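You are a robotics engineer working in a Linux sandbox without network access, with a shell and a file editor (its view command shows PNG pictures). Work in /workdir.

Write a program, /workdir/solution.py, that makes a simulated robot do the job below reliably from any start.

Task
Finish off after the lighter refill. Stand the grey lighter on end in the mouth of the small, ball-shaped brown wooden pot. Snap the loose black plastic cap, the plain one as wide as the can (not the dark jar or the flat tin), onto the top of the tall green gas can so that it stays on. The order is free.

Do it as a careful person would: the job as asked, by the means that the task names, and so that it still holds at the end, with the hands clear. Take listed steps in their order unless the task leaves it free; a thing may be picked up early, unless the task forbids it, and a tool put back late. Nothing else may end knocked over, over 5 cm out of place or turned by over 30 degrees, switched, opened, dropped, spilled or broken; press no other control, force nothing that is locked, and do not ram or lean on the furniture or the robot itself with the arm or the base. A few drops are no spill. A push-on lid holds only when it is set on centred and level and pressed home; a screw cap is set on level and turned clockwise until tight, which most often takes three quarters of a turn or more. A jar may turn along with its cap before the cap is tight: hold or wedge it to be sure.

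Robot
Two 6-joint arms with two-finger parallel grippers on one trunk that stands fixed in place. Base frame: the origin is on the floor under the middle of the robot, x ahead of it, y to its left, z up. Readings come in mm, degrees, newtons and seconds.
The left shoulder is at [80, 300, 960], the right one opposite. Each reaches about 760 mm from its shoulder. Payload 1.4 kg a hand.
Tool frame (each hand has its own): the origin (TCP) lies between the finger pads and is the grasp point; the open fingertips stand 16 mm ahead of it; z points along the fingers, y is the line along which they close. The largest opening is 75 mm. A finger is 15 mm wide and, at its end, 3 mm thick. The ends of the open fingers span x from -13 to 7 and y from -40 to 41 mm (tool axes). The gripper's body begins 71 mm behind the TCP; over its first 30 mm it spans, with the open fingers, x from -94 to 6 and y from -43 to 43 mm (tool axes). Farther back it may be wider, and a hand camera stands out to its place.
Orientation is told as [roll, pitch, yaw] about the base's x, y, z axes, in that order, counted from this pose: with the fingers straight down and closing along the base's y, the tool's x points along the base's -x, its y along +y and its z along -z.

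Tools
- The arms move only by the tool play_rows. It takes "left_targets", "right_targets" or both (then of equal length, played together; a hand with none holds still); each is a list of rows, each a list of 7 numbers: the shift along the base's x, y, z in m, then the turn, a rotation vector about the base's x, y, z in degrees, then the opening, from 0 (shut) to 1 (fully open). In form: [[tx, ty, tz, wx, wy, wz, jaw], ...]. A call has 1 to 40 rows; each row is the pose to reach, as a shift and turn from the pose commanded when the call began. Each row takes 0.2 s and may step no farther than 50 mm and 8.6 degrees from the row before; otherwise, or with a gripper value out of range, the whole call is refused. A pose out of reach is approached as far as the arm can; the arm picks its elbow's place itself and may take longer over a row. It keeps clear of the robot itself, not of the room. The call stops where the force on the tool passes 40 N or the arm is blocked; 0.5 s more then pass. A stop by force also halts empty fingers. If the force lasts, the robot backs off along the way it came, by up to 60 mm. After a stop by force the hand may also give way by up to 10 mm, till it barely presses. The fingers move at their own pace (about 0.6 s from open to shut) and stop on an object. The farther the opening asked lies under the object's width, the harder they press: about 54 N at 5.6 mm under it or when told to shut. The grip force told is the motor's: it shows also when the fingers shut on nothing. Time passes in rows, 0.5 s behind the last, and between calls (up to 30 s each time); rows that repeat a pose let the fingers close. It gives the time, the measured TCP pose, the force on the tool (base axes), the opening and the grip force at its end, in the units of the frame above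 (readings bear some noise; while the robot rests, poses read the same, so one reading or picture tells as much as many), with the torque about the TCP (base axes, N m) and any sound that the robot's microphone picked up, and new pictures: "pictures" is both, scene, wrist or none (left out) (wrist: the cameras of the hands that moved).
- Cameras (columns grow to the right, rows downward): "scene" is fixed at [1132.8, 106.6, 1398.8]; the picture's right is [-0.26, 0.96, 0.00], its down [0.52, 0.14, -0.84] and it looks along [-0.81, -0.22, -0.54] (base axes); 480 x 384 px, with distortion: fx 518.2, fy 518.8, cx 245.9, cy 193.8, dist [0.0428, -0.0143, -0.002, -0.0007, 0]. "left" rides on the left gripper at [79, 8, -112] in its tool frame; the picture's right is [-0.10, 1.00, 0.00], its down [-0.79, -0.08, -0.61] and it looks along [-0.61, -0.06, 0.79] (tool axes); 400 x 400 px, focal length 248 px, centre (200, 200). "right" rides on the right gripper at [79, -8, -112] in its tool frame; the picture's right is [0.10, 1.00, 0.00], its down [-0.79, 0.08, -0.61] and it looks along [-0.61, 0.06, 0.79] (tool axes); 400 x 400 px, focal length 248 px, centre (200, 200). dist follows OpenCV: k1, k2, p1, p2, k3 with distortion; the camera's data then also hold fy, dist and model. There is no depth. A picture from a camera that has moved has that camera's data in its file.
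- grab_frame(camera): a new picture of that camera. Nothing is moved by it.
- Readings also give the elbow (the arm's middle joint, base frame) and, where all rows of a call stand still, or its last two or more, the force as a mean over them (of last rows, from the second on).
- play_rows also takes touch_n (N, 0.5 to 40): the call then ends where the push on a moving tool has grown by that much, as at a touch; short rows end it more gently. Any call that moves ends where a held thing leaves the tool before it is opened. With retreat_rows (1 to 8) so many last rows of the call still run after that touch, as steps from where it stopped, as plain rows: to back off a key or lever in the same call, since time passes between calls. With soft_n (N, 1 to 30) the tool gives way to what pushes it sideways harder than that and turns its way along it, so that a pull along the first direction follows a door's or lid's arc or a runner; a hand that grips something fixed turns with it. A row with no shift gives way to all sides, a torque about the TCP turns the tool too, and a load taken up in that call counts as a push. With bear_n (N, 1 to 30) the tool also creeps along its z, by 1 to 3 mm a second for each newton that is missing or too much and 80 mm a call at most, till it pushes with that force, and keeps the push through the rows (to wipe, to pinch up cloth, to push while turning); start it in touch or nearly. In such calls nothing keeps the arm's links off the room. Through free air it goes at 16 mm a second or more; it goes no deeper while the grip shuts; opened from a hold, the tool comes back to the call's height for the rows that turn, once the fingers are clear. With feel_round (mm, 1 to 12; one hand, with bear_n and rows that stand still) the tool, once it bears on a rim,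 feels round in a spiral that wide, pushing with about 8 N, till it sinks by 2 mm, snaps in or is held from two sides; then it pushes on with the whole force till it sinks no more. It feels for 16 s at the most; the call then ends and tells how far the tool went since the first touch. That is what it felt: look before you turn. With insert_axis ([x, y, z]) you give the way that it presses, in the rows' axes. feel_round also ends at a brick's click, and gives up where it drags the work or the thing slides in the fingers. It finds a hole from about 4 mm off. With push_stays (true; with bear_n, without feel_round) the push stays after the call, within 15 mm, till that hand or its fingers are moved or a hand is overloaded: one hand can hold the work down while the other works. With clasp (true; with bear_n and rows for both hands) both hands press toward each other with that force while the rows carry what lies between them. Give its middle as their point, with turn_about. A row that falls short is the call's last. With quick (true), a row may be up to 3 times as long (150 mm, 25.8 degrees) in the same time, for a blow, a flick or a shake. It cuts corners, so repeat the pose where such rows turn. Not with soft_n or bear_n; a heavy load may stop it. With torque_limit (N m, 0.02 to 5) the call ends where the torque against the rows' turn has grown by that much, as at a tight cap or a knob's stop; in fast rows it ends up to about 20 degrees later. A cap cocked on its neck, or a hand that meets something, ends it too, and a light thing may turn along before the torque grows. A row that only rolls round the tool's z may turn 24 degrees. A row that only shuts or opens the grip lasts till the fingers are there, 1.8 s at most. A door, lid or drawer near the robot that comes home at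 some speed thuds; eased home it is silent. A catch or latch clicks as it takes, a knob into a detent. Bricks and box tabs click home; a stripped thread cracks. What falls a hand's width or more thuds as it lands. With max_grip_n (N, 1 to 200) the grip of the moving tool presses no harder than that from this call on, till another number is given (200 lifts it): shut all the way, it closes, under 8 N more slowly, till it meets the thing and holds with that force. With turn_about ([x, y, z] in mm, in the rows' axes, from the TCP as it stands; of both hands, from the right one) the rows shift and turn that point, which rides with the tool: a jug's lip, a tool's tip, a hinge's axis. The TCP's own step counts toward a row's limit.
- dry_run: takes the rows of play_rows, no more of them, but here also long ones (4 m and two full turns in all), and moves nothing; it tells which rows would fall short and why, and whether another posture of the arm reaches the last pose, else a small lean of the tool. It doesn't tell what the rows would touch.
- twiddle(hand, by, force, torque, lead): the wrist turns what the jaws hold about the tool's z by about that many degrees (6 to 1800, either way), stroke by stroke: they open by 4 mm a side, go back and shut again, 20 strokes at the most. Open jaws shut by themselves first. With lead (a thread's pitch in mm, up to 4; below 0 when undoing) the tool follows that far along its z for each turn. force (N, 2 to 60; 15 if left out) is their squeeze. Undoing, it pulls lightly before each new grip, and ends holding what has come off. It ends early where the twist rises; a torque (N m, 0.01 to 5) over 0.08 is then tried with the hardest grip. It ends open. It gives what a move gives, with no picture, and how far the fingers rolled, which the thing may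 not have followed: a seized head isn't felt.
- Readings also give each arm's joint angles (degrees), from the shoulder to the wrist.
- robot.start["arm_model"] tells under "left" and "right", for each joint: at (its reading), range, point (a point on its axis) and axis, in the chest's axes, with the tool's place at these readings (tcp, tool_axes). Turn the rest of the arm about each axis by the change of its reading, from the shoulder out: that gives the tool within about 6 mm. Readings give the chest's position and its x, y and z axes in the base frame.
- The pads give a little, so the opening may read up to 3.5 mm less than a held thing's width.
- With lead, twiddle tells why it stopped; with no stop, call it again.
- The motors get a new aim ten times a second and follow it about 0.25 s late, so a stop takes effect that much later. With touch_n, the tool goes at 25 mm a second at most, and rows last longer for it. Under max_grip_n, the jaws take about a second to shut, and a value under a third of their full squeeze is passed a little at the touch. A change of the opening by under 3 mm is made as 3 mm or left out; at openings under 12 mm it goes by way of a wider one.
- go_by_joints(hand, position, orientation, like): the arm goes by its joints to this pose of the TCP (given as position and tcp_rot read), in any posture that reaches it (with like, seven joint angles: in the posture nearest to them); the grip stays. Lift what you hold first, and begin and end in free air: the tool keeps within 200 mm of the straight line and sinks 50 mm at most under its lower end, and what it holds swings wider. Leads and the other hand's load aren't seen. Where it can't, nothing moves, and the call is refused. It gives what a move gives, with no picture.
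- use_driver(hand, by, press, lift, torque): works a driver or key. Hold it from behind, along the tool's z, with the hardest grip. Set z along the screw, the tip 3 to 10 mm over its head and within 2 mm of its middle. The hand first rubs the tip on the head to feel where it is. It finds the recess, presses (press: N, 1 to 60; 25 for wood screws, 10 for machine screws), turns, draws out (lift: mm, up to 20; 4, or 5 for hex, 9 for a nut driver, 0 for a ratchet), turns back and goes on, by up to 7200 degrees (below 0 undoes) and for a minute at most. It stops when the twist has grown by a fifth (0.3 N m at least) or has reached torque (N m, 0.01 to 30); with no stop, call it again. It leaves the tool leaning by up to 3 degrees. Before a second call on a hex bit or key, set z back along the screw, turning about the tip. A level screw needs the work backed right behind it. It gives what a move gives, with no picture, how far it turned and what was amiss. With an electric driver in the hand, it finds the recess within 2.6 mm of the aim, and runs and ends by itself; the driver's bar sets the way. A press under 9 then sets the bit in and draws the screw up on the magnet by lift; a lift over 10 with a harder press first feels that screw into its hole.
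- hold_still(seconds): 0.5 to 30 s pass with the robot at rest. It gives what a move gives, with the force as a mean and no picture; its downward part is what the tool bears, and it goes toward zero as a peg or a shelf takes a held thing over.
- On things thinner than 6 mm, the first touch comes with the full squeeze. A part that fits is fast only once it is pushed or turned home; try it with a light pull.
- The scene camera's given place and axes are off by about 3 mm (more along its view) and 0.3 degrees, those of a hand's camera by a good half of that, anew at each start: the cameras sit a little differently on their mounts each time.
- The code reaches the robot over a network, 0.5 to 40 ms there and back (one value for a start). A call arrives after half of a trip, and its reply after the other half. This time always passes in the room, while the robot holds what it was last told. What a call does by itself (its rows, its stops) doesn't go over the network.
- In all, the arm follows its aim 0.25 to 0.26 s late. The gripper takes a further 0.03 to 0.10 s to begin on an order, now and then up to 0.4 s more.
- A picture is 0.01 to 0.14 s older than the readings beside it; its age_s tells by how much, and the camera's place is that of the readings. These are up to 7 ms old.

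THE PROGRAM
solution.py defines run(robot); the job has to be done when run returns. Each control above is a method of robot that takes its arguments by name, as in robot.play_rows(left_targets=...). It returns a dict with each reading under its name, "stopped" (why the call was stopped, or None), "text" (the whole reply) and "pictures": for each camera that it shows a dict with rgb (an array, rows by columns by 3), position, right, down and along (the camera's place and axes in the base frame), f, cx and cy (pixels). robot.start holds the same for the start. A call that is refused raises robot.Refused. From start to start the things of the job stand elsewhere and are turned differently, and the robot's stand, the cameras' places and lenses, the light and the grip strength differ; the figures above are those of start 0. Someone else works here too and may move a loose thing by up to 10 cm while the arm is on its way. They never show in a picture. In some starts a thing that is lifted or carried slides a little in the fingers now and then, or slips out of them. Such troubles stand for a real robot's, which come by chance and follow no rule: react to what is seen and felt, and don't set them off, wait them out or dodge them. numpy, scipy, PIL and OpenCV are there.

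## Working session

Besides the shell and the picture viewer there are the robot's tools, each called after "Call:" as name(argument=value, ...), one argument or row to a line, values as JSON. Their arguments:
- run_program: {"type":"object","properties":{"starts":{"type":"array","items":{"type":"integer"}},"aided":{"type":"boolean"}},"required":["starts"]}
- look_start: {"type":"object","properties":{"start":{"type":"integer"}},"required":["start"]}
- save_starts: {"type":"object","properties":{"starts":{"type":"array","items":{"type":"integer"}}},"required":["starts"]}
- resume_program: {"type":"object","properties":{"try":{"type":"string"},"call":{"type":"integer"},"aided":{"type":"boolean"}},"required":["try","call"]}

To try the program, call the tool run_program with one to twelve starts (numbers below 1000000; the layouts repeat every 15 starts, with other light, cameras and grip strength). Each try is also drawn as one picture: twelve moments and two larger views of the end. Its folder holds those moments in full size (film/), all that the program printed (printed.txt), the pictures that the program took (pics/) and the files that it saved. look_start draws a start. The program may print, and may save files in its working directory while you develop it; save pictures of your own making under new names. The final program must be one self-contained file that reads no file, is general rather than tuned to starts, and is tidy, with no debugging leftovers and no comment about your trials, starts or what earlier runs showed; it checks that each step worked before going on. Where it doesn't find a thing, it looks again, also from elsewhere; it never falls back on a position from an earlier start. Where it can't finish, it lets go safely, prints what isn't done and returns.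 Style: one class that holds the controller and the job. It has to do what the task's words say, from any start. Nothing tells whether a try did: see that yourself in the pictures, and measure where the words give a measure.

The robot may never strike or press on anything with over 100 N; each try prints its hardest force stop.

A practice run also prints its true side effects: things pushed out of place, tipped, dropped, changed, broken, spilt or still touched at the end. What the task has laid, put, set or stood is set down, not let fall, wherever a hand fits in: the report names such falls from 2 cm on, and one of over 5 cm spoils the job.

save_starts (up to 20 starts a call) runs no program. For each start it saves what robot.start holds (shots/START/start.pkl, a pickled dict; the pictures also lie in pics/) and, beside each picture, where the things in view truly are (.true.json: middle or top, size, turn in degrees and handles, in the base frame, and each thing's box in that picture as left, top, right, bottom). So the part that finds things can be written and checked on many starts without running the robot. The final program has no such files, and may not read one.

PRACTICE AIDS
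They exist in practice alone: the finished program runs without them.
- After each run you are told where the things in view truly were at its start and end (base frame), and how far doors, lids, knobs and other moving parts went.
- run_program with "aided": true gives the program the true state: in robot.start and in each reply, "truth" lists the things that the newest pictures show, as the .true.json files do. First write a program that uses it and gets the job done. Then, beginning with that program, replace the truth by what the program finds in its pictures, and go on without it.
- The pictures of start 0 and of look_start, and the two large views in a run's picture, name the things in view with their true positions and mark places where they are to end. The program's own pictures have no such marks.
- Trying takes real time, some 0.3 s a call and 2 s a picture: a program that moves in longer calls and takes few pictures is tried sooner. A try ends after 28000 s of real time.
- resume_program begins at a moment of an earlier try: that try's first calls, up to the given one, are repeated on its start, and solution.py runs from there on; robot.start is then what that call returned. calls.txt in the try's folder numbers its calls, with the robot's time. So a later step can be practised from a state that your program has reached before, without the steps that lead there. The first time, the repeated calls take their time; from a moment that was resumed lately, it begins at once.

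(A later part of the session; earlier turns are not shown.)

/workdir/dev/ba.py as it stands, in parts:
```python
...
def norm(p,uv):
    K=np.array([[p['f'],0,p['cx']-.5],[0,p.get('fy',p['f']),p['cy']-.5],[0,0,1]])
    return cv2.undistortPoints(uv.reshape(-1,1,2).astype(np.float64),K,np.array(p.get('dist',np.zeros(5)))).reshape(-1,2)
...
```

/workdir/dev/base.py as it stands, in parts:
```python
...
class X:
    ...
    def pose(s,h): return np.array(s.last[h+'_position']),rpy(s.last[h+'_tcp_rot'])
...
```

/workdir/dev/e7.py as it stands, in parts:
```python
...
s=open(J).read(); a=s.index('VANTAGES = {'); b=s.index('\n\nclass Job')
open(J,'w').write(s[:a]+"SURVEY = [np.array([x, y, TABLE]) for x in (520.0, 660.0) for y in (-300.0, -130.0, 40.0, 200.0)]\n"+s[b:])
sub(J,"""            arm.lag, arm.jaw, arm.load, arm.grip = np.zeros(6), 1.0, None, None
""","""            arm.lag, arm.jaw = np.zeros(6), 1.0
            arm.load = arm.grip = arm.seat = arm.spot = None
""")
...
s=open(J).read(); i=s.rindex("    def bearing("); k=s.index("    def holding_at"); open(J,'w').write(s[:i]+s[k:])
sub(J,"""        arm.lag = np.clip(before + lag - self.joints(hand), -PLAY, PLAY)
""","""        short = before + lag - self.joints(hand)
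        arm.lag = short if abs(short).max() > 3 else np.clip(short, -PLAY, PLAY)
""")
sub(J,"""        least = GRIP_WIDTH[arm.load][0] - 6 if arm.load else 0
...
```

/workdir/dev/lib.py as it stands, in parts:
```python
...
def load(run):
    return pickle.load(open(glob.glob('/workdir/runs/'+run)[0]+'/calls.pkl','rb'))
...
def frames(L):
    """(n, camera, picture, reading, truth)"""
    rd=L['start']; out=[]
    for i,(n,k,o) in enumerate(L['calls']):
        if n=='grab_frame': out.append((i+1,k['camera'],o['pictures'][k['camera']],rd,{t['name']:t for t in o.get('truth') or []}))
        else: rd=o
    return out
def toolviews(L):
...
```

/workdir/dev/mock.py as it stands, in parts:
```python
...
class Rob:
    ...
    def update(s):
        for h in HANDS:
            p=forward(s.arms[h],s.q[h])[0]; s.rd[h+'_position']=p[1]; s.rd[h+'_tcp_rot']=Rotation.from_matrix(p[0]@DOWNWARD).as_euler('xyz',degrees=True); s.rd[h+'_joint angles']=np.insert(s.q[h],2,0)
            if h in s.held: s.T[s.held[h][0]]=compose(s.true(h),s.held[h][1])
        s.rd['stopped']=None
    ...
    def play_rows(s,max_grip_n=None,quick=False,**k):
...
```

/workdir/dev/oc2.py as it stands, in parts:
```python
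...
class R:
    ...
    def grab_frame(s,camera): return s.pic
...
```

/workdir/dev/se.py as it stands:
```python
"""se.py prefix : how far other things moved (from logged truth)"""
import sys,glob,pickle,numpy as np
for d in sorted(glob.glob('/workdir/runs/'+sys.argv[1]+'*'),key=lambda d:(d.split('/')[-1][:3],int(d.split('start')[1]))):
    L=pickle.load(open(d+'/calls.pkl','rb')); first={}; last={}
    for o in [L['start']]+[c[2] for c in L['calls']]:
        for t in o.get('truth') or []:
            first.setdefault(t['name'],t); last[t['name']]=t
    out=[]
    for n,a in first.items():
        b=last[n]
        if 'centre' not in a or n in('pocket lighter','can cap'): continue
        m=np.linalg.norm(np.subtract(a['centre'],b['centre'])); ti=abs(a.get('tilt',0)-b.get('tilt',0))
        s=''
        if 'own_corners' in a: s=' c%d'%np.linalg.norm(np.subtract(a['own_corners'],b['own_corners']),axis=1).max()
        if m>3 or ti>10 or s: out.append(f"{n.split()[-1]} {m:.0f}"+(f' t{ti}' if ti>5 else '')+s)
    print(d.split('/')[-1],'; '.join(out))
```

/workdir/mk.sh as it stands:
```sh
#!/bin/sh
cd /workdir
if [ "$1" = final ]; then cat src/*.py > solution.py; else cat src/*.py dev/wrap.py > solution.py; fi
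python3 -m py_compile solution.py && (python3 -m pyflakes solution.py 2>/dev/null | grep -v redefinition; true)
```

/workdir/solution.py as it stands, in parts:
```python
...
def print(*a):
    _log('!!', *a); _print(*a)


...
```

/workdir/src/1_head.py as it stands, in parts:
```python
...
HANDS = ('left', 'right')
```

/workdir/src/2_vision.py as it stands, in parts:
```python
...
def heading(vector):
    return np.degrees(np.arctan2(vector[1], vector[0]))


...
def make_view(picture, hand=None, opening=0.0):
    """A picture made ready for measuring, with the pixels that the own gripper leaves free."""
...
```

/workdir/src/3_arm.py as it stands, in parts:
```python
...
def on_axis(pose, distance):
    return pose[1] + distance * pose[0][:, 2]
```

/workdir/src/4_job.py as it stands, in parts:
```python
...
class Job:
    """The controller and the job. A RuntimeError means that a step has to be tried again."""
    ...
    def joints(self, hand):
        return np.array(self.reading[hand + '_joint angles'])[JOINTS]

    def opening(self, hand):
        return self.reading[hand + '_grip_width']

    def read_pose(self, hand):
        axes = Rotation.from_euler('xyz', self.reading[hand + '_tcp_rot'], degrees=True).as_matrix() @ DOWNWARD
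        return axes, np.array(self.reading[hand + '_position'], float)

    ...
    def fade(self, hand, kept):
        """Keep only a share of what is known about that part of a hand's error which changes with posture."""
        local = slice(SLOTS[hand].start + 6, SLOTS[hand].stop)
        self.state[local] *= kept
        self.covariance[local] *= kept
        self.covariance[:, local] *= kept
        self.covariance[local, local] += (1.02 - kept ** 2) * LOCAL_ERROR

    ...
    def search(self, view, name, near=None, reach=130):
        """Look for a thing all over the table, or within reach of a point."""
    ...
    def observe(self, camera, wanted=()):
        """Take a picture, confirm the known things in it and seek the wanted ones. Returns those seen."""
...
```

```bash
cd /workdir; ls runs/034_start376953 runs/034_start376953/film; grep -n "seat_cap" -A22 runs/034_start654150/log.txt | cut -c1-175 | head -34; for s in 376953 968125 654150 778817 556796 989226 724985; do grep -B3 -A1 "quick" runs/034_start$s/log.txt | grep "^#" | cut -c1-175; done; python3 dev/se.py 025; python3 dev/se.py 026; python3 dev/se.py 033
```

```text
runs/034_start376953:
calls.pkl
calls.txt
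film
film.png
log.txt
pics
printed.txt
shots.pkl
solution.py

runs/034_start376953/film:
00_0s.png
01_6s.png
02_28s.png
03_45s.png
04_61s.png
05_81s.png
06_94s.png
07_112s.png
08_134s.png
09_150s.png
10_178s.png
11_184s.png
120:== seat_cap ['left']
121-== find ['can']
122-#76 t=121.8 play_rows left n=31  [545.9, 114.4, 1032.9] [0.3, -52.5, -23.0] w 47.6 F [5.8, -2.4, 2.1]   | miss [3.7, -1.4, 9.8]
123-   [77] grip cap merit 0.77 steady 0.19 tw [0.2, 3.7, -0.3, 5.7, -0.1, 3.3] SLID foot [21.8, 0.0, 29.8] pitch 53.9 
124-   [77 left] track can NO merit 0.12 m 0.69 sh 0.32 sur 0.6 tw [1.4, 1.9, 0.3] at [538.2, 112.1, 869.0]
125-#78 t=123.2 hold_still right n=0 {'seconds': 0.5} [359.3, -255.0, 957.9] [-0.7, -13.0, 0.6] w 75.0 F [3.6, 0.6, 1.0]  
126-   [79] grip cap merit 0.96 steady 0.76 tw [0.1, -6.4, -0.2, -2.2, -0.1, -1.8] SLID foot [19.6, -0.1, 28.0] pitch 47.5 
127-   [79 left] track can NO merit 0.22 m 0.67 sh 0.32 sur 0.5 tw [2.1, 1.4, 0.3] at [538.2, 112.1, 869.0]
128-   [79 left] search can NO merit 0.31 m 0.31 sh 0.58 sur 2.0 tw [9.5, 1.4, 11.3] at [538.2, 112.1, 869.0]
129-!! Setback: the can is not where it was.
130:== seat_cap ['left']
131-== find ['can']
132-   [80 scene] track pot ok merit 0.64 m 0.71 sh 1.00 sur 0.4 tw [-5.2, -2.7, -9.1] at [557.3, -252.9, 785.0]
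133-   [80 scene] search can ok merit 0.72 m 0.72 sh 1.00 sur 0.4 tw [6.9, -2.1, -5.9] at [537.8, 112.1, 869.0]
134-#81 t=126.0 play_rows left n=4  [541.6, 114.6, 1025.8] [1.0, -49.5, -23.5] w 47.6 F [-4.3, 2.5, -3.1]   | miss [0.1, -0.3, 1.4]
135-   [82] grip cap merit 0.96 steady 0.96 tw [-0.1, -0.0, -0.0, -0.1, -0.1, -0.2]  foot [19.5, -0.1, 27.9] pitch 47.5 
136-   [82 left] track can ok merit 0.83 m 0.83 sh 0.44 sur 1.0 tw [3.6, -1.0, -0.6] at [537.8, 111.9, 869.0]
137-#83 t=127.9 play_rows left n=3  [541.9, 112.5, 1006.8] [2.0, -49.3, -24.4] w 52.6 F [3.8, -0.5, 2.5]   | miss [-0.4, -0.4, -2.8]
138-   [84] grip cap merit 0.91 steady 0.90 tw [-0.0, -0.5, 0.0, 0.2, 0.1, -0.6]  foot [19.7, 0.0, 27.7] pitch 47.2 
139-   [84 left] track can ok merit 0.77 m 0.77 sh 0.45 sur 0.8 tw [1.1, 0.1, -1.3] at [538.0, 111.7, 869.0]
140-#85 t=129.3 play_rows left n=3  [544.6, 113.2, 994.6] [1.6, -48.9, -24.1] w 52.8 F [-0.9, 0.0, 2.3]   | miss [1.4, 1.2, -1.5]
141-== settle ['left']
142-   [86] grip cap merit 0.74 steady 0.71 tw [-0.0, -0.4, 0.0, 0.7, 0.2, -1.1]  foot [20.0, 0.1, 27.7] pitch 47.2 
143-   [86 left] track can ok merit 0.82 m 0.82 sh 0.45 sur 1.1 tw [0.2, 1.2, -0.4] at [538.0, 111.8, 869.0]
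144-#87 t=130.8 play_rows left n=3  [542.0, 112.5, 981.3] [1.8, -49.0, -24.4] w 52.8 F [-0.4, 0.2, -0.4]   | miss [-2.1, -0.6, -5.9]
145-== settle ['left']
146-   [88] grip cap merit 0.75 steady 0.72 tw [-0.0, -0.4, 0.0, 0.4, 0.3, -1.2]  foot [19.7, 0.1, 27.6] pitch 47.2 
147-   [88 left] track can ok merit 0.83 m 0.83 sh 0.45 sur 0.4 tw [-0.3, -0.7, 0.2] at [538.0, 111.8, 869.0]
148-#89 t=132.1 play_rows left n=2  [543.5, 113.9, 983.4] [1.5, -49.1, -23.9] w 52.8 F [-2.5, 1.2, -1.6]   | miss [-0.4, 0.4, -3.1]
149-   [90] grip cap merit 0.82 steady 0.74 tw [-0.2, -0.5, 0.3, 0.9, 0.0, -1.3]  foot [20.0, -0.1, 27.7] pitch 47.2 
150-   [90 left] track can ok merit 0.87 m 0.87 sh 0.44 sur 1.1 tw [0.4, 1.0, -0.0] at [538.0, 111.9, 869.0]
151-#91 t=133.3 play_rows left n=2  [542.9, 113.7, 984.8] [1.5, -49.0, -24.0] w 52.8 F [-2.1, 1.5, -1.6]   | miss [-1.0, 0.7, -2.0]
152-   [92] grip cap merit 0.85 steady 0.79 tw [-0.2, -0.5, 0.2, 0.4, 0.3, -1.3]  foot [19.7, 0.1, 27.6] pitch 47.2 
#108 t=174.6 play_rows left n=4  [499.6, 109.3, 1001.9] [-0.1, -26.6, -23.1] w 0.0 F [5.7, -2.2, 2.4]   | miss [-0.8, 0.2, -1.4]
#110 t=176.5 play_rows left n=5 {'quick': True} [500.2, 109.6, 1013.0] [0.2, -26.7, -23.2] w 0.0 F [-8.3, 3.7, -6.4]  snap | miss [0.9, 0.3, -0.8]
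#111 t=178.1 play_rows left n=5  [472.5, 122.4, 1025.7] [-0.6, -27.6, -22.8] w 0.0 F [4.5, -2.2, 1.5]   | miss [-0.4, 2.0, 2.1]
#93 t=150.1 play_rows left n=3  [498.6, 165.4, 997.0] [-1.8, -20.6, -14.1] w 0.0 F [6.5, -1.6, 2.7]   | miss [1.3, 1.7, -0.9]
#95 t=152.1 play_rows left n=5 {'quick': True} [497.8, 165.2, 1003.7] [-2.0, -20.2, -13.9] w 0.0 F [-3.2, 0.6, -1.6]  snap | miss [-0.9, -0.4, -5.3]
#96 t=153.6 play_rows left n=5  [470.0, 173.5, 1026.1] [-1.9, -22.2, -14.3] w 0.0 F [5.4, -1.4, 3.4]   | miss [1.1, -0.6, 7.9]
#103 t=148.8 play_rows left n=4  [547.7, 112.7, 1000.2] [0.3, -31.9, -23.3] w 0.0 F [4.2, -1.4, 2.1]   | miss [0.6, 1.2, -0.3]
#105 t=150.6 play_rows left n=5 {'quick': True} [547.8, 112.3, 1007.6] [0.0, -31.5, -23.0] w 0.0 F [-5.3, 2.2, -2.8]  snap | miss [-0.4, -0.4, -4.6]
#106 t=152.3 play_rows left n=6  [517.7, 121.9, 1023.7] [0.5, -32.7, -23.9] w 0.0 F [5.9, -1.6, 2.3]   | miss [-1.8, -1.4, 1.8]
#102 t=160.5 play_rows left n=4  [501.6, 70.3, 994.3] [0.0, -24.4, -28.3] w 0.0 F [9.6, -4.9, 4.8]   | miss [0.9, 0.1, -1.6]
#104 t=162.5 play_rows left n=5 {'quick': True} [503.3, 72.4, 1004.1] [0.1, -23.9, -28.2] w 0.0 F [1.3, -1.4, 1.5]  snap | miss [1.5, 1.4, -2.2]
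#105 t=164.6 play_rows left n=8  [473.2, 84.5, 1012.0] [-0.1, -24.5, -28.3] w 0.0 F [6.2, -1.8, 3.3]   | miss [-1.2, -0.0, -2.8]
#86 t=144.4 play_rows left n=4  [497.4, 115.6, 996.8] [-1.6, -23.9, -21.7] w 0.0 F [6.3, -2.3, 2.8]   | miss [0.5, 1.8, -0.4]
#88 t=146.5 play_rows left n=5 {'quick': True} [497.3, 114.8, 1006.5] [-1.8, -23.6, -21.8] w 0.0 F [2.9, -2.2, 1.2]  snap | miss [-0.3, -0.5, -2.5]
#89 t=148.1 play_rows left n=5  [471.7, 128.1, 1018.1] [-1.3, -24.1, -21.7] w 0.0 F [7.0, -2.1, 2.9]   | miss [1.4, 0.8, 0.6]
#108 t=178.7 play_rows left n=2  [499.5, 109.2, 1001.7] [-1.8, -24.0, -21.5] w 0.0 F [5.9, -2.5, 3.0]   | miss [-0.7, 0.6, -0.9]
#110 t=180.7 play_rows left n=5 {'quick': True} [496.7, 112.6, 1006.3] [-2.1, -23.3, -21.3] w 0.0 F [-1.2, -0.2, -0.3]  snap | miss [-2.7, 2.4, -7.2]
#111 t=182.3 play_rows left n=5  [471.7, 121.4, 1023.0] [-1.5, -25.2, -22.1] w 0.0 F [10.3, -4.0, 4.3]   | miss [-0.8, 1.3, -0.7]
#89 t=143.2 play_rows left n=4  [500.3, 101.8, 1010.8] [5.9, -28.6, -28.3] w 0.0 F [6.5, -3.3, 1.6]   | miss [0.7, 0.3, 1.0]
#91 t=145.2 play_rows left n=5 {'quick': True} [500.6, 104.0, 1019.2] [6.1, -28.1, -27.8] w 0.0 F [-2.1, 0.9, -2.3]  snap | miss [0.7, 2.6, -4.1]
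#92 t=146.8 play_rows left n=5  [472.2, 114.0, 1033.5] [6.0, -29.0, -28.2] w 0.0 F [4.8, -1.8, 2.5]   | miss [-1.1, -1.7, 3.4]
025_start0 strip 5 c12; pin 5; wheel 306; plaster 0 c0; lever 154; tab 0 c0; sachet 0 c0
025_start5 can 5; lead 9; socket 13; strip 3 c9; pin 10; plaster 1 c2; lever 262; receipt 0 c0; voucher 5 c9; tab 0 c0; sachet 0 c0
025_start6 nozzle 4 t12; lead 9; socket 13; strip 5 c9; pin 8; plaster 1 c1; lever 216; voucher 5 c9; tab 0 c0; sachet 0 c0
025_start7 lead 9; socket 13; strip 4 c14; pin 4 t7; plaster 3 c3; lever 195; tab 0 c0; sachet 0 c0; receipt 0 c0
025_start8 can 4; lead 9; socket 13; strip 7 c26; pin 12; plaster 3 c7; lever 186; tab 0 c0; sachet 0 c0; receipt 0 c0
025_start9 lead 9; socket 13; strip 3 c7; pin 8; plaster 1 c2; lever 113; tab 0 c0; sachet 0 c0
025_start10 lead 9; socket 13; strip 0 c0; plaster 0 c0; lever 118; tab 0 c0; sachet 0 c0
025_start11 nozzle 6 t46; lead 9; strip 5 c12; pin 7; plaster 1 c2; lever 106; tab 0 c0; sachet 0 c0
025_start12 lead 9; strip 0 c0; socket 13; plaster 0 c0; lever 253; voucher 5 c9; receipt 35 c53; tab 0 c0; sachet 0 c0
025_start14 strip 0 c1; plaster 0 c0; socket 13; lever 128; tab 0 c0; receipt 0 c0; sachet 0 c0
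026_start1001 lead 9; strip 1 c4; plaster 1 c3; lever 163; tab 0 c0; sachet 0 c0
026_start2002 lead 9; strip 0 c0; lever 358; wheel 357; plaster 0 c0; tab 0 c0; sachet 0 c0
026_start3003 can 5; nozzle 2 t11; lead 9; strip 5 c6; pin 4; socket 13; plaster 1 c1; lever 178; tab 0 c0; sachet 0 c0
026_start4019 strip 0 c0; socket 13; plaster 0 c0; lever 126; tab 0 c0; receipt 0 c0; sachet 0 c0
026_start5005 lead 9; socket 13; strip 1 c2; plaster 1 c1; lever 110; tab 0 c0; sachet 0 c0
026_start6006 lead 9; strip 0 c0; plaster 0 c0; lever 214; voucher 5 c9; tab 0 c0; sachet 0 c0
026_start7027 lead 9; strip 0 c0; plaster 0 c0; lever 190; tab 0 c0; sachet 0 c0
026_start8008 can 4; strip 3 c20; pin 9; plaster 0 c0; lever 121; tab 0 c0; sachet 0 c0
033_start6 lead 9; socket 13; strip 3 c6; pin 10; plaster 1 c2; lever 214; tab 0 c0; sachet 0 c0
033_start7 lead 9; socket 13; strip 2 c8; pin 7 t15; plaster 2 c6; lever 192; tab 0 c0; sachet 0 c0; receipt 0 c0
033_start8 lead 9; socket 13; strip 4 c8; plaster 0 c0; lever 185; tab 0 c0; sachet 0 c0
033_start9 lead 9; strip 0 c1; plaster 0 c0; lever 115; tab 0 c0; sachet 0 c0
```

```bash
cd /workdir; for d in 025 027 029; do grep "^PRESSES" keep/src_$d/4_job.py; done; for d in runs/02[5679]_*; do echo -n "$(basename $d) "; grep quick $d/log.txt | awk '{printf "%s ", ($0 ~ /snap/) ? "S" : "-"}'; echo -n "| "; done; echo; cd dev; python3 - <<'E'
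import cv2,numpy as np,pickle
S=pickle.load(open('/workdir/runs/034_start376953/shots.pkl','rb'))
ims=[cv2.resize(s[2][:290,:400,::-1],None,fx=1.4,fy=1.4) for s in S if s[0] in(104,113)]
sc=[cv2.resize(s[2][170:315,220:420,::-1],(560,406)) for s in S if s[0] in(68,115)]
cv2.imwrite('/workdir/v/a.png',np.vstack([np.hstack(ims),np.hstack(sc)]))
E
```

```text
PRESSES = [(12.5, 1), (15, 1), (17, 2), (20, 2), (22, 3)]  # newtons, and rows for which they last
PRESSES = [(12.5, 1), (15, 1), (17, 2), (20, 2), (22, 3)]  # newtons, and rows for which they last
PRESSES = [(15, 1), (17, 1), (19, 2), (21, 2), (23, 3)]  # newtons, and rows for which they last
025_start0 S | 025_start10 S | 025_start11 S | 025_start12 S | 025_start14 S | 025_start5 S | 025_start6 S | 025_start7 S | 025_start8 S | 025_start9 S | 026_start1001 S | 026_start2002 S | 026_start3003 S | 026_start4019 S | 026_start5005 - S | 026_start6006 S | 026_start7027 S | 026_start8008 S | 027_start101 - S | 027_start202 - S | 027_start303 S | 027_start404 - S | 027_start505 S | 027_start606 S | 029_start120001 S | 029_start203967 S | 029_start310445 S | 029_start456787 S | 029_start47109 - S | 029_start515156 S | 029_start58213 S | 029_start642094 S | 029_start734512 S | 029_start877350 S | 029_start91283 S | 029_start999998 S | 
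```

View /workdir/v/a.png

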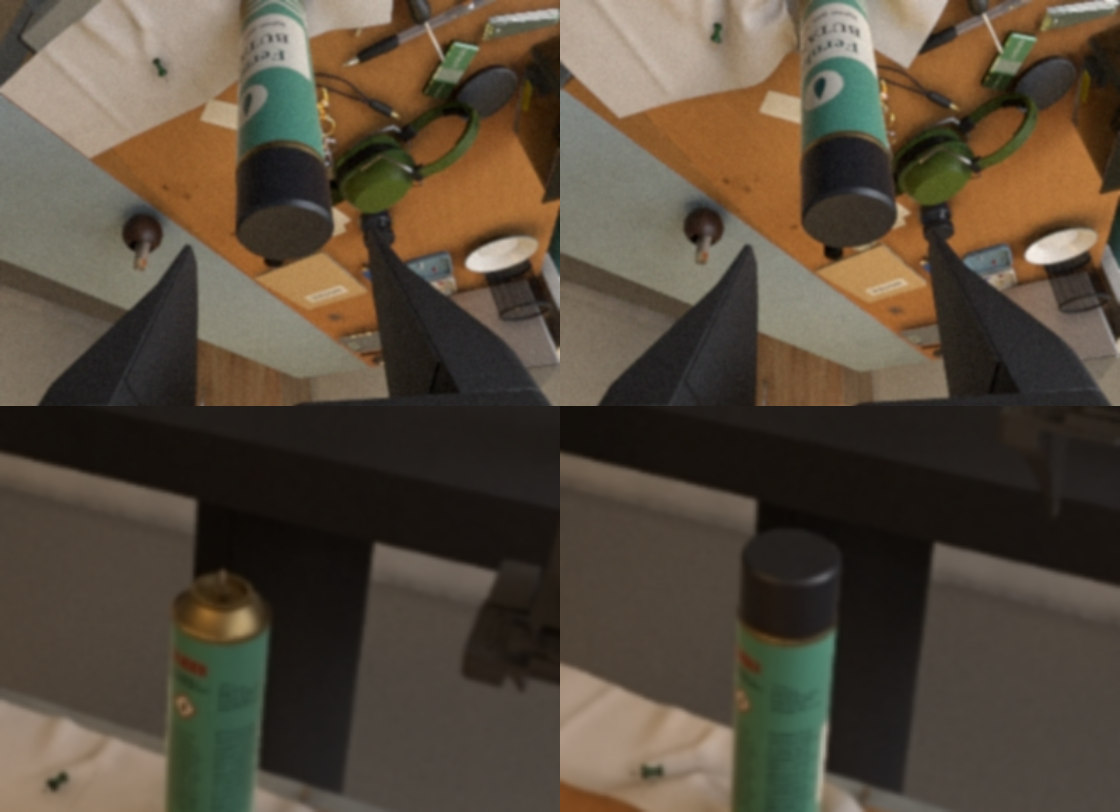

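```bash
cd /workdir; cat > dev/mkt.py <<'E'
"""mkt.py run "[(gap_extra,[N,...]),...]" : tap experiment to resume just before the tap; prints the call to resume at"""
import sys,pickle,numpy as np
L=pickle.load(open(f'/workdir/runs/{sys.argv[1]}/calls.pkl','rb'))
i,k=next((i,k) for i,(n,k,o) in enumerate(L['calls']) if k.get('quick'))
rows=np.array(k['left_targets']); print('resume at',i); print(rows.round(3))
per=(rows[1]-rows[0])/9; base=rows[1]-15*per
open('/workdir/solution.py','w').write(f'''
import numpy as np
PER=np.array({per.tolist()}); BASE=np.array({base.tolist()}); PLAN={sys.argv[2]}
def run(robot):
    def truth():
        T={{t['name']:t for t in robot.grab_frame(camera='scene')['truth']}}
        return np.array(T['paper tissue strip']['own_corners'])[:,:2],np.array(T['butane can']['centre'][:2]),T['butane can']['yaw']
    a=truth(); out=[]; up=np.array([0,0,.001,0,0,0,0])
    for gap,forces in PLAN:
        if gap: robot.play_rows(left_targets=[(up*gap).tolist()]*2)
        o=robot.play_rows(left_targets=[(BASE+PER*f-up*gap).tolist() for f in forces]+[(up*0).tolist(),(up*(12-gap)).tolist(),(up*(12-gap)).tolist()],quick=True)
        s=('SNAP' if 'snap' in str(o.get('heard')) else '')+(' STOP' if o['stopped'] else '')
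        if o['stopped']: out.append(f'{{gap}}{{forces}} {{s}}'); break
        robot.play_rows(left_targets=[(up*-6).tolist(),(up*-12).tolist(),(up*-12).tolist()])
        b=truth(); out.append(f'{{gap}}{{forces}} c{{np.linalg.norm(a[0]-b[0],axis=1).max():.0f}}/{{np.linalg.norm(a[1]-b[1]):.0f}}/{{b[2]-a[2]:.0f}} {{s}}'); a=b
    print('; '.join(out))
''')
E
python3 dev/mkt.py 034_start376953 "[(0,[6]),(0,[7]),(0,[8]),(0,[9]),(0,[10]),(0,[11]),(0,[12.5]),(0,[4,10]),(0,[5,12.5]),(0,[6,15]),(0,[8]),(0,[10]),(0,[12.5]),(0,[6,15])]"
```

```text
resume at 109
[[-1.5000e-02  6.0000e-03 -3.8000e-02  3.1440e+00  7.4180e+00 -3.5000e-02
   0.0000e+00]
 [-3.7000e-02  1.5000e-02 -7.1000e-02  6.4770e+00  1.5383e+01 -7.2000e-02
   0.0000e+00]
 [ 3.0000e-03 -1.0000e-03  5.0000e-03 -3.5900e-01 -8.2500e-01 -0.0000e+00
   0.0000e+00]
 [ 1.0000e-03 -0.0000e+00  4.0000e-03  5.5900e-01  1.2820e+00 -0.0000e+00
   0.0000e+00]
 [ 1.0000e-03 -0.0000e+00  4.0000e-03  5.5900e-01  1.2820e+00 -0.0000e+00
   0.0000e+00]]
```

Call:
resume_program(
  try="034_start376953",
  call=109,
  aided=true,
)

```text
start 376953: the program ran to its end; ended at 185 s after 14 calls; force stops 1, the hardest at 40 N; side effects: butane can/cap is still touched; picture: runs/035_start376953/film.png
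truly, at the start (base frame, mm): pocket lighter middle [478.0, 45.0, 768.0], turned -85.0 degrees; small wooden pot middle [635.0, -175.0, 784.0], turned -178.0 degrees; butane can middle [499.0, 113.0, 857.0], turned -75.0 degrees; square file middle [433.0, 267.0, 763.0], turned -65.0 degrees; mechanical pencil middle [499.0, 219.0, 764.0], turned -48.0 degrees; steel micro spatula middle [465.0, 155.0, 762.0], turned 6.0 degrees; stubby screwdriver middle [562.0, 221.0, 770.0], turned 14.0 degrees; ballpoint pen middle [566.0, 215.0, 765.0], turned -94.0 degrees; clipper lever middle [604.0, 291.0, 767.0], turned to -0.0 degrees (shut 0.0, open 360.0); nail clipper middle [605.0, 293.0, 765.0], turned -109.0 degrees; brass spacer middle [618.0, 331.0, 764.0], turned 16.0 degrees; thick filling nozzle middle [450.0, 78.0, 767.0], turned 0.0 degrees; chewing gum pack middle [617.0, 234.0, 764.0], turned -39.0 degrees; splitter lead middle [580.0, 142.0, 764.0]; splitter lead middle [588.0, 138.0, 764.0]; splitter socket middle [552.0, 97.0, 765.0], turned 82.0 degrees
truly, at the end (base frame, mm): pocket lighter middle [637.0, -172.0, 804.0], turned -73.0 degrees; small wooden pot middle [635.0, -175.0, 784.0], turned -178.0 degrees; butane can middle [492.0, 105.0, 857.0], turned -83.0 degrees; can cap middle [491.0, 105.0, 960.0], turned -2.0 degrees; torch tail cap middle [665.0, 17.0, 872.0], turned -90.0 degrees; splitter socket middle [552.0, 97.0, 765.0], turned 82.0 degrees; steel micro spatula middle [465.0, 155.0, 762.0], turned 6.0 degrees; splitter socket middle [565.0, 95.0, 765.0], turned 88.0 degrees; paper tissue strip middle [482.0, 26.0, 762.0], its own corners [[428.0, -140.0, 760.0], [524.0, -140.0, 761.0], [550.0, 179.0, 772.0], [447.0, 177.0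, 765.0]], 99% lying open; splitter lead middle [580.0, 142.0, 764.0]; thin gold ring middle [583.0, 118.0, 762.0], turned 19.0 degrees; splitter lead middle [588.0, 138.0, 764.0]; mechanical pencil middle [499.0, 219.0, 764.0], turned -48.0 degrees; stubby screwdriver middle [562.0, 221.0, 770.0], turned 14.0 degrees; push pin middle [492.0, 6.0, 765.0], turned -110.0 degrees; gold cluster ring middle [599.0, 108.0, 763.0], turned 53.0 degrees
truly, parts that move: clipper lever turns from 0 (shut) to 360 (open) degrees: -0 at the start, -0 to -0 on the way, -0 at the end
0[6] c24/3/-3 ; 0[7] c0/0/0 SNAP; 0[8] c0/0/0 ; 0[9] c7/12/-4 ; 0[10]  STOP
```

```bash
cd /workdir; ./mk.sh; cat > dev/lc.py <<'E'
"""lc.py name : colour of a thing inside its fitted outlines, per run"""
import sys,glob,pickle,cv2,numpy as np
name=sys.argv[1]; R=[]
for d in sorted(glob.glob('/workdir/runs/02[5679]_*')+glob.glob('/workdir/runs/03[34-9]_*')):
    try: S=pickle.load(open(d+'/shots.pkl','rb'))
    except: continue
    v=[]
    for n,cam,rgb,ov in S:
        if cam=='scene' or rgb is None: continue
        for nm,ok,merit,parts in ov:
            if nm==name and merit>.42 and parts:
                p=parts[0]; c=p.mean(0); q=np.concatenate([c+k*(p-c) for k in(.25,.5,.75)]).round().astype(int)
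                q=q[(q>=0).all(1)&(q[:,0]<400)&(q[:,1]<270)]
                if len(q)<20: continue
                f=rgb.astype(float)+4; s=f[q[:,1],q[:,0]]
                v.append((np.median(np.log(s[:,0]/s[:,1])),np.median(np.log(s[:,2]/s[:,1])),np.median(s.mean(1))/np.percentile(f.mean(2),90))); break
    if v: R.append((d.split('/')[-1],np.min(v,0),np.max(v,0)))
np.set_printoptions(precision=2,suppress=True)
for i,lab in enumerate(('red','blue','light')):
    print(name,lab,'min',np.sort([r[1][i] for r in R])[:5],'max',np.sort([r[2][i] for r in R])[-5:],'medians',np.median([r[1][i] for r in R]).round(2),np.median([r[2][i] for r in R]).round(2))
E
for n in lighter pot cap can; do python3 dev/lc.py $n; done; grep -B14 "is blocked" runs/034_start778817/log.txt | cut -c1-170;  grep -A8 "is blocked" runs/034_start778817/log.txt | cut -c1-170
```

```text
lighter red min [0.02 0.03 0.03 0.04 0.05] max [0.28 0.29 0.29 0.29 0.33] medians 0.07 0.25
lighter blue min [-0.47 -0.45 -0.44 -0.44 -0.43] max [-0.05 -0.05 -0.05 -0.04 -0.04] medians -0.41 -0.07
lighter light min [0.29 0.3  0.3  0.31 0.31] max [1.03 1.04 1.05 1.05 1.06] medians 0.36 0.96
pot red min [0.03 0.07 0.11 0.15 0.16] max [0.42 0.43 0.44 0.45 0.5 ] medians 0.2 0.36
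pot blue min [-0.42 -0.41 -0.38 -0.36 -0.36] max [-0.1  -0.08 -0.05  0.    0.01] medians -0.31 -0.16
pot light min [0.11 0.12 0.12 0.12 0.12] max [0.41 0.42 0.42 0.45 0.46] medians 0.2 0.37
cap red min [-0.08 -0.08 -0.06 -0.06 -0.06] max [0.36 0.36 0.37 0.39 0.42] medians -0.01 0.28
cap blue min [-0.89 -0.48 -0.46 -0.43 -0.42] max [0.11 0.11 0.11 0.11 0.12] medians -0.33 0.08
cap light min [0.11 0.14 0.14 0.15 0.15] max [0.39 0.4  0.42 0.42 0.44] medians 0.17 0.35
can red min [-0.59 -0.57 -0.56 -0.56 -0.56] max [0.17 0.17 0.18 0.2  0.22] medians -0.53 0.13
can blue min [-0.46 -0.46 -0.44 -0.44 -0.44] max [-0.09 -0.09 -0.09 -0.09 -0.09] medians -0.4 -0.12
can light min [0.22 0.23 0.26 0.27 0.28] max [0.84 0.85 0.86 0.87 0.89] medians 0.32 0.79
== find ['can']
== find ['cap']
#62 t=98.5 play_rows right n=18  [335.9, -267.2, 963.1] [-5.2, -6.5, 3.9] w 75.0 F [3.2, -0.1, 0.7]   | miss [2.2, 0.2, 4.2]
== overlook ['left']
#63 t=103.0 play_rows left n=19  [408.0, 80.3, 992.6] [-0.2, -26.8, -31.9] w 75.0 F [-1.9, 2.2, -0.9]   | miss [-0.4, -1.2, -2.3]
   [64 left] track cap ok merit 0.99 m 0.99 sh 1.00 sur 1.0 tw [-21.7, 2.3, -21.0] at [610.0, -95.3, 778.5]
   [64 left] track can ok merit 0.90 m 0.90 sh 0.87 sur 0.9 tw [-3.1, -0.2, 2.6] at [509.9, 68.6, 869.0]
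   [64 left] track pot ok merit 0.62 m 0.66 sh 0.38 sur 0.2 tw [-0.7, 0.5, 0.3] at [590.7, -260.5, 785.0]
== take ['left', 'cap']
#65 t=111.5 play_rows left n=31  [561.8, -77.6, 866.2] [1.5, -44.4, -22.5] w 75.0 F [-5.9, 4.6, 0.4]   | miss [2.6, 1.3, 2.6]
#66 t=112.4 play_rows left n=2  [563.8, -84.0, 850.7] [0.9, -45.1, -22.4] w 75.0 F [0.2, -0.7, 1.7]   | miss [0.9, -2.5, 3.3]
   [67 left] track cap ok merit 0.99 m 0.99 sh 1.00 sur 1.8 tw [6.1, -0.0, 7.4] at [611.0, -96.8, 778.5]
#68 t=114.5 play_rows left n=7  [592.0, -88.9, 820.1] [0.7, -45.7, -21.9] w 75.0 F [-5.2, 3.7, 0.7]   | miss [2.9, -0.0, 0.9]
   [69 left] track cap ok merit 0.99 m 0.99 sh 1.00 sur 2.1 tw [5.4, 0.5, 1.1] at [611.7, -97.2, 778.5]
!! Setback: the way to the cap is blocked.
!! Setback: the way to the cap is blocked.
== fetch_cap []
== find ['can']
== find ['cap']
== take ['left', 'cap']
#70 t=119.0 play_rows left n=15  [571.3, -81.4, 853.9] [1.2, -49.8, -22.4] w 75.0 F [-1.5, 0.9, 0.8]   | miss [0.6, -1.7, 0.3]
   [71 left] track cap ok merit 0.99 m 0.99 sh 1.00 sur 0.7 tw [-1.0, -1.2, -0.8] at [611.7, -97.2, 778.5]
#72 t=121.2 play_rows left n=7  [591.7, -87.3, 816.4] [1.5, -49.0, -22.5] w 75.0 F [6.1, -5.6, -0.5]   | miss [1.0, 1.5, -2.1]
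   [73 left] track cap ok merit 0.99 m 0.99 sh 1.00 sur 1.6 tw [3.2, 1.1, 1.3] at [612.0, -97.4, 778.5]
```

```bash
cd /workdir/dev; cat > ls1.py <<'E'
"""ls1.py : collect overlook frames with the job's state -> ls.pkl"""
from lib import *
import os,re,copy
class R:
    def __init__(s,st): s.start=st; s.pic=st
    def grab_frame(s,camera): return s.pic
def one(a):
    L=load(a); r=R(L['start']); j=Job(r); j.observe('scene',['can','pot','cap','torch']); out=[]
    log=open(f'/workdir/runs/{a}/log.txt').read()
    at=[(int(m.group(1)),np.array(eval(m.group(2)))) for m in re.finditer(r'\[(\d+) \w+\] \w+ lighter ok .* at (\[.*?\])',log)]
    for i,(n,k,o) in enumerate(L['calls']):
        if n!='grab_frame':
            q={h:j.joints(h) for h in HANDS}; j.reading=o
            for h in HANDS:
                d=np.linalg.norm(j.joints(h)-q[h])
                if d>.3: j.fade(h,np.exp(-d/60))
        elif k['camera']!='scene' and j.opening(k['camera'])>73 and 960<j.read_pose(k['camera'])[1][2]<1012 and abs(j.reading[k['camera']+'_tcp_rot'][1])<36:
            r.pic=o; j.observe(k['camera']); v=j.view; j.robot=j.view=None
            j.reading={k:v for k,v in j.reading.items() if k!='pictures'}
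            out.append((a,i+1,k['camera'],o['pictures'][k['camera']],v.in_tool,copy.deepcopy(j),[p for _,p in at])); j.robot=r
    return out
if __name__=='__main__':
    from multiprocessing import Pool
    A=sum(Pool(2).map(one,sorted(d for d in os.listdir('/workdir/runs') if d[:3] in sys.argv[2:])),[])
    print(len(A)); pickle.dump([(*a[:5],vars(a[5]),a[6]) for a in A],open(sys.argv[1],'wb'))
E
sed -i 's/    return out$/    return [(*a[:5],vars(a[5]),a[6]) for a in out]/; s/pickle.dump(\[(\*a\[:5\],vars(a\[5\]),a\[6\]) for a in A\]/pickle.dump(A/' ls1.py
cat > ls2.py <<'E'
"""ls2.py tag : lighter search on the collected frames"""
from lib import *
import lib
A=sum((pickle.load(open(f,'rb')) for f in sorted(glob.glob('ls_*.pkl'))),[]); _l=lib.locate; M=[None]
def loc(*a,**k):
    M[0]=_l(*a,**k); return M[0]
lib.locate=loc
def one(i):
    a,n,cam,pic,it,st,at=A[i]; j=Job.__new__(Job); vars(j).update(st); v=make_view(pic,cam,75); v.in_tool=it; j.learn=lambda *a:None
    j.search(v,'lighter'); f=M[0]
    if not hasattr(f,'pose'): return a,n,False,0,0
    c=on_axis(f.pose,40); true=min([np.hypot(*(c-p)[:2]) for p in at],default=99)<24
    return a,n,bool(true),round(float(f.merit),2),round(float(heading(f.pose[0][:,2])))
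if __name__=='__main__':
    from multiprocessing import Pool
    B=Pool(2).map(one,range(len(A)),4); pickle.dump(B,open(f'lsr_{sys.argv[1]}.pkl','wb'))
    T=sorted((b[3],b[0],b[1],b[4]) for b in B if b[2]); F=sorted((b[3],b[0],b[1]) for b in B if not b[2])
    print(len(T),np.percentile([t[0] for t in T],[10,25,50]),T[:22]); print(len(F),F[-8:]); print('first frames missed',[b for b in B if b[1]==3 and not b[2]])
E
time OMP_NUM_THREADS=1 python3 ls1.py ls_a.pkl 025 026 027 028 029 033 034
```

```text
376
real	1m51.651s
user	3m28.122s
sys	0m7.149s
```

```bash
cd /workdir/dev; time OMP_NUM_THREADS=1 python3 ls2.py old
```

```text
91 [0.53 0.74 0.82] [(0.13, '033_start7', 57, 77), (0.37, '033_start9', 46, 83), (0.41, '033_start9', 48, 83), (0.42, '033_start7', 55, 64), (0.43, '034_start268846', 37, 91), (0.46, '033_start7', 61, 63), (0.46, '034_start268846', 81, 93), (0.48, '033_start7', 53, 63), (0.51, '034_start268846', 51, 91), (0.53, '034_start268846', 65, 90), (0.53, '034_start268846', 79, 90), (0.54, '034_start268846', 39, 90), (0.55, '034_start268846', 93, 93), (0.56, '033_start7', 51, 64), (0.56, '033_start7', 59, 64), (0.56, '034_start654150', 3, 11), (0.61, '033_start9', 50, 84), (0.64, '034_start268846', 53, 91), (0.64, '034_start268846', 67, 91), (0.64, '034_start268846', 95, 91), (0.65, '033_start9', 44, 83), (0.71, '026_start7027', 3, 5)]
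285 [(0.5, '033_start9', 166), (0.51, '027_start404', 62), (0.51, '028_start4', 63), (0.51, '033_start9', 88), (0.51, '033_start9', 181), (0.51, '034_start268846', 3), (0.52, '025_start0', 78), (0.53, '033_start9', 136)]
first frames missed [('034_start268846', 3, False, 0.51, -107), ('034_start778817', 3, False, 0.28, 144)]
real	5m30.257s
user	10m44.290s
sys	0m6.471s
```

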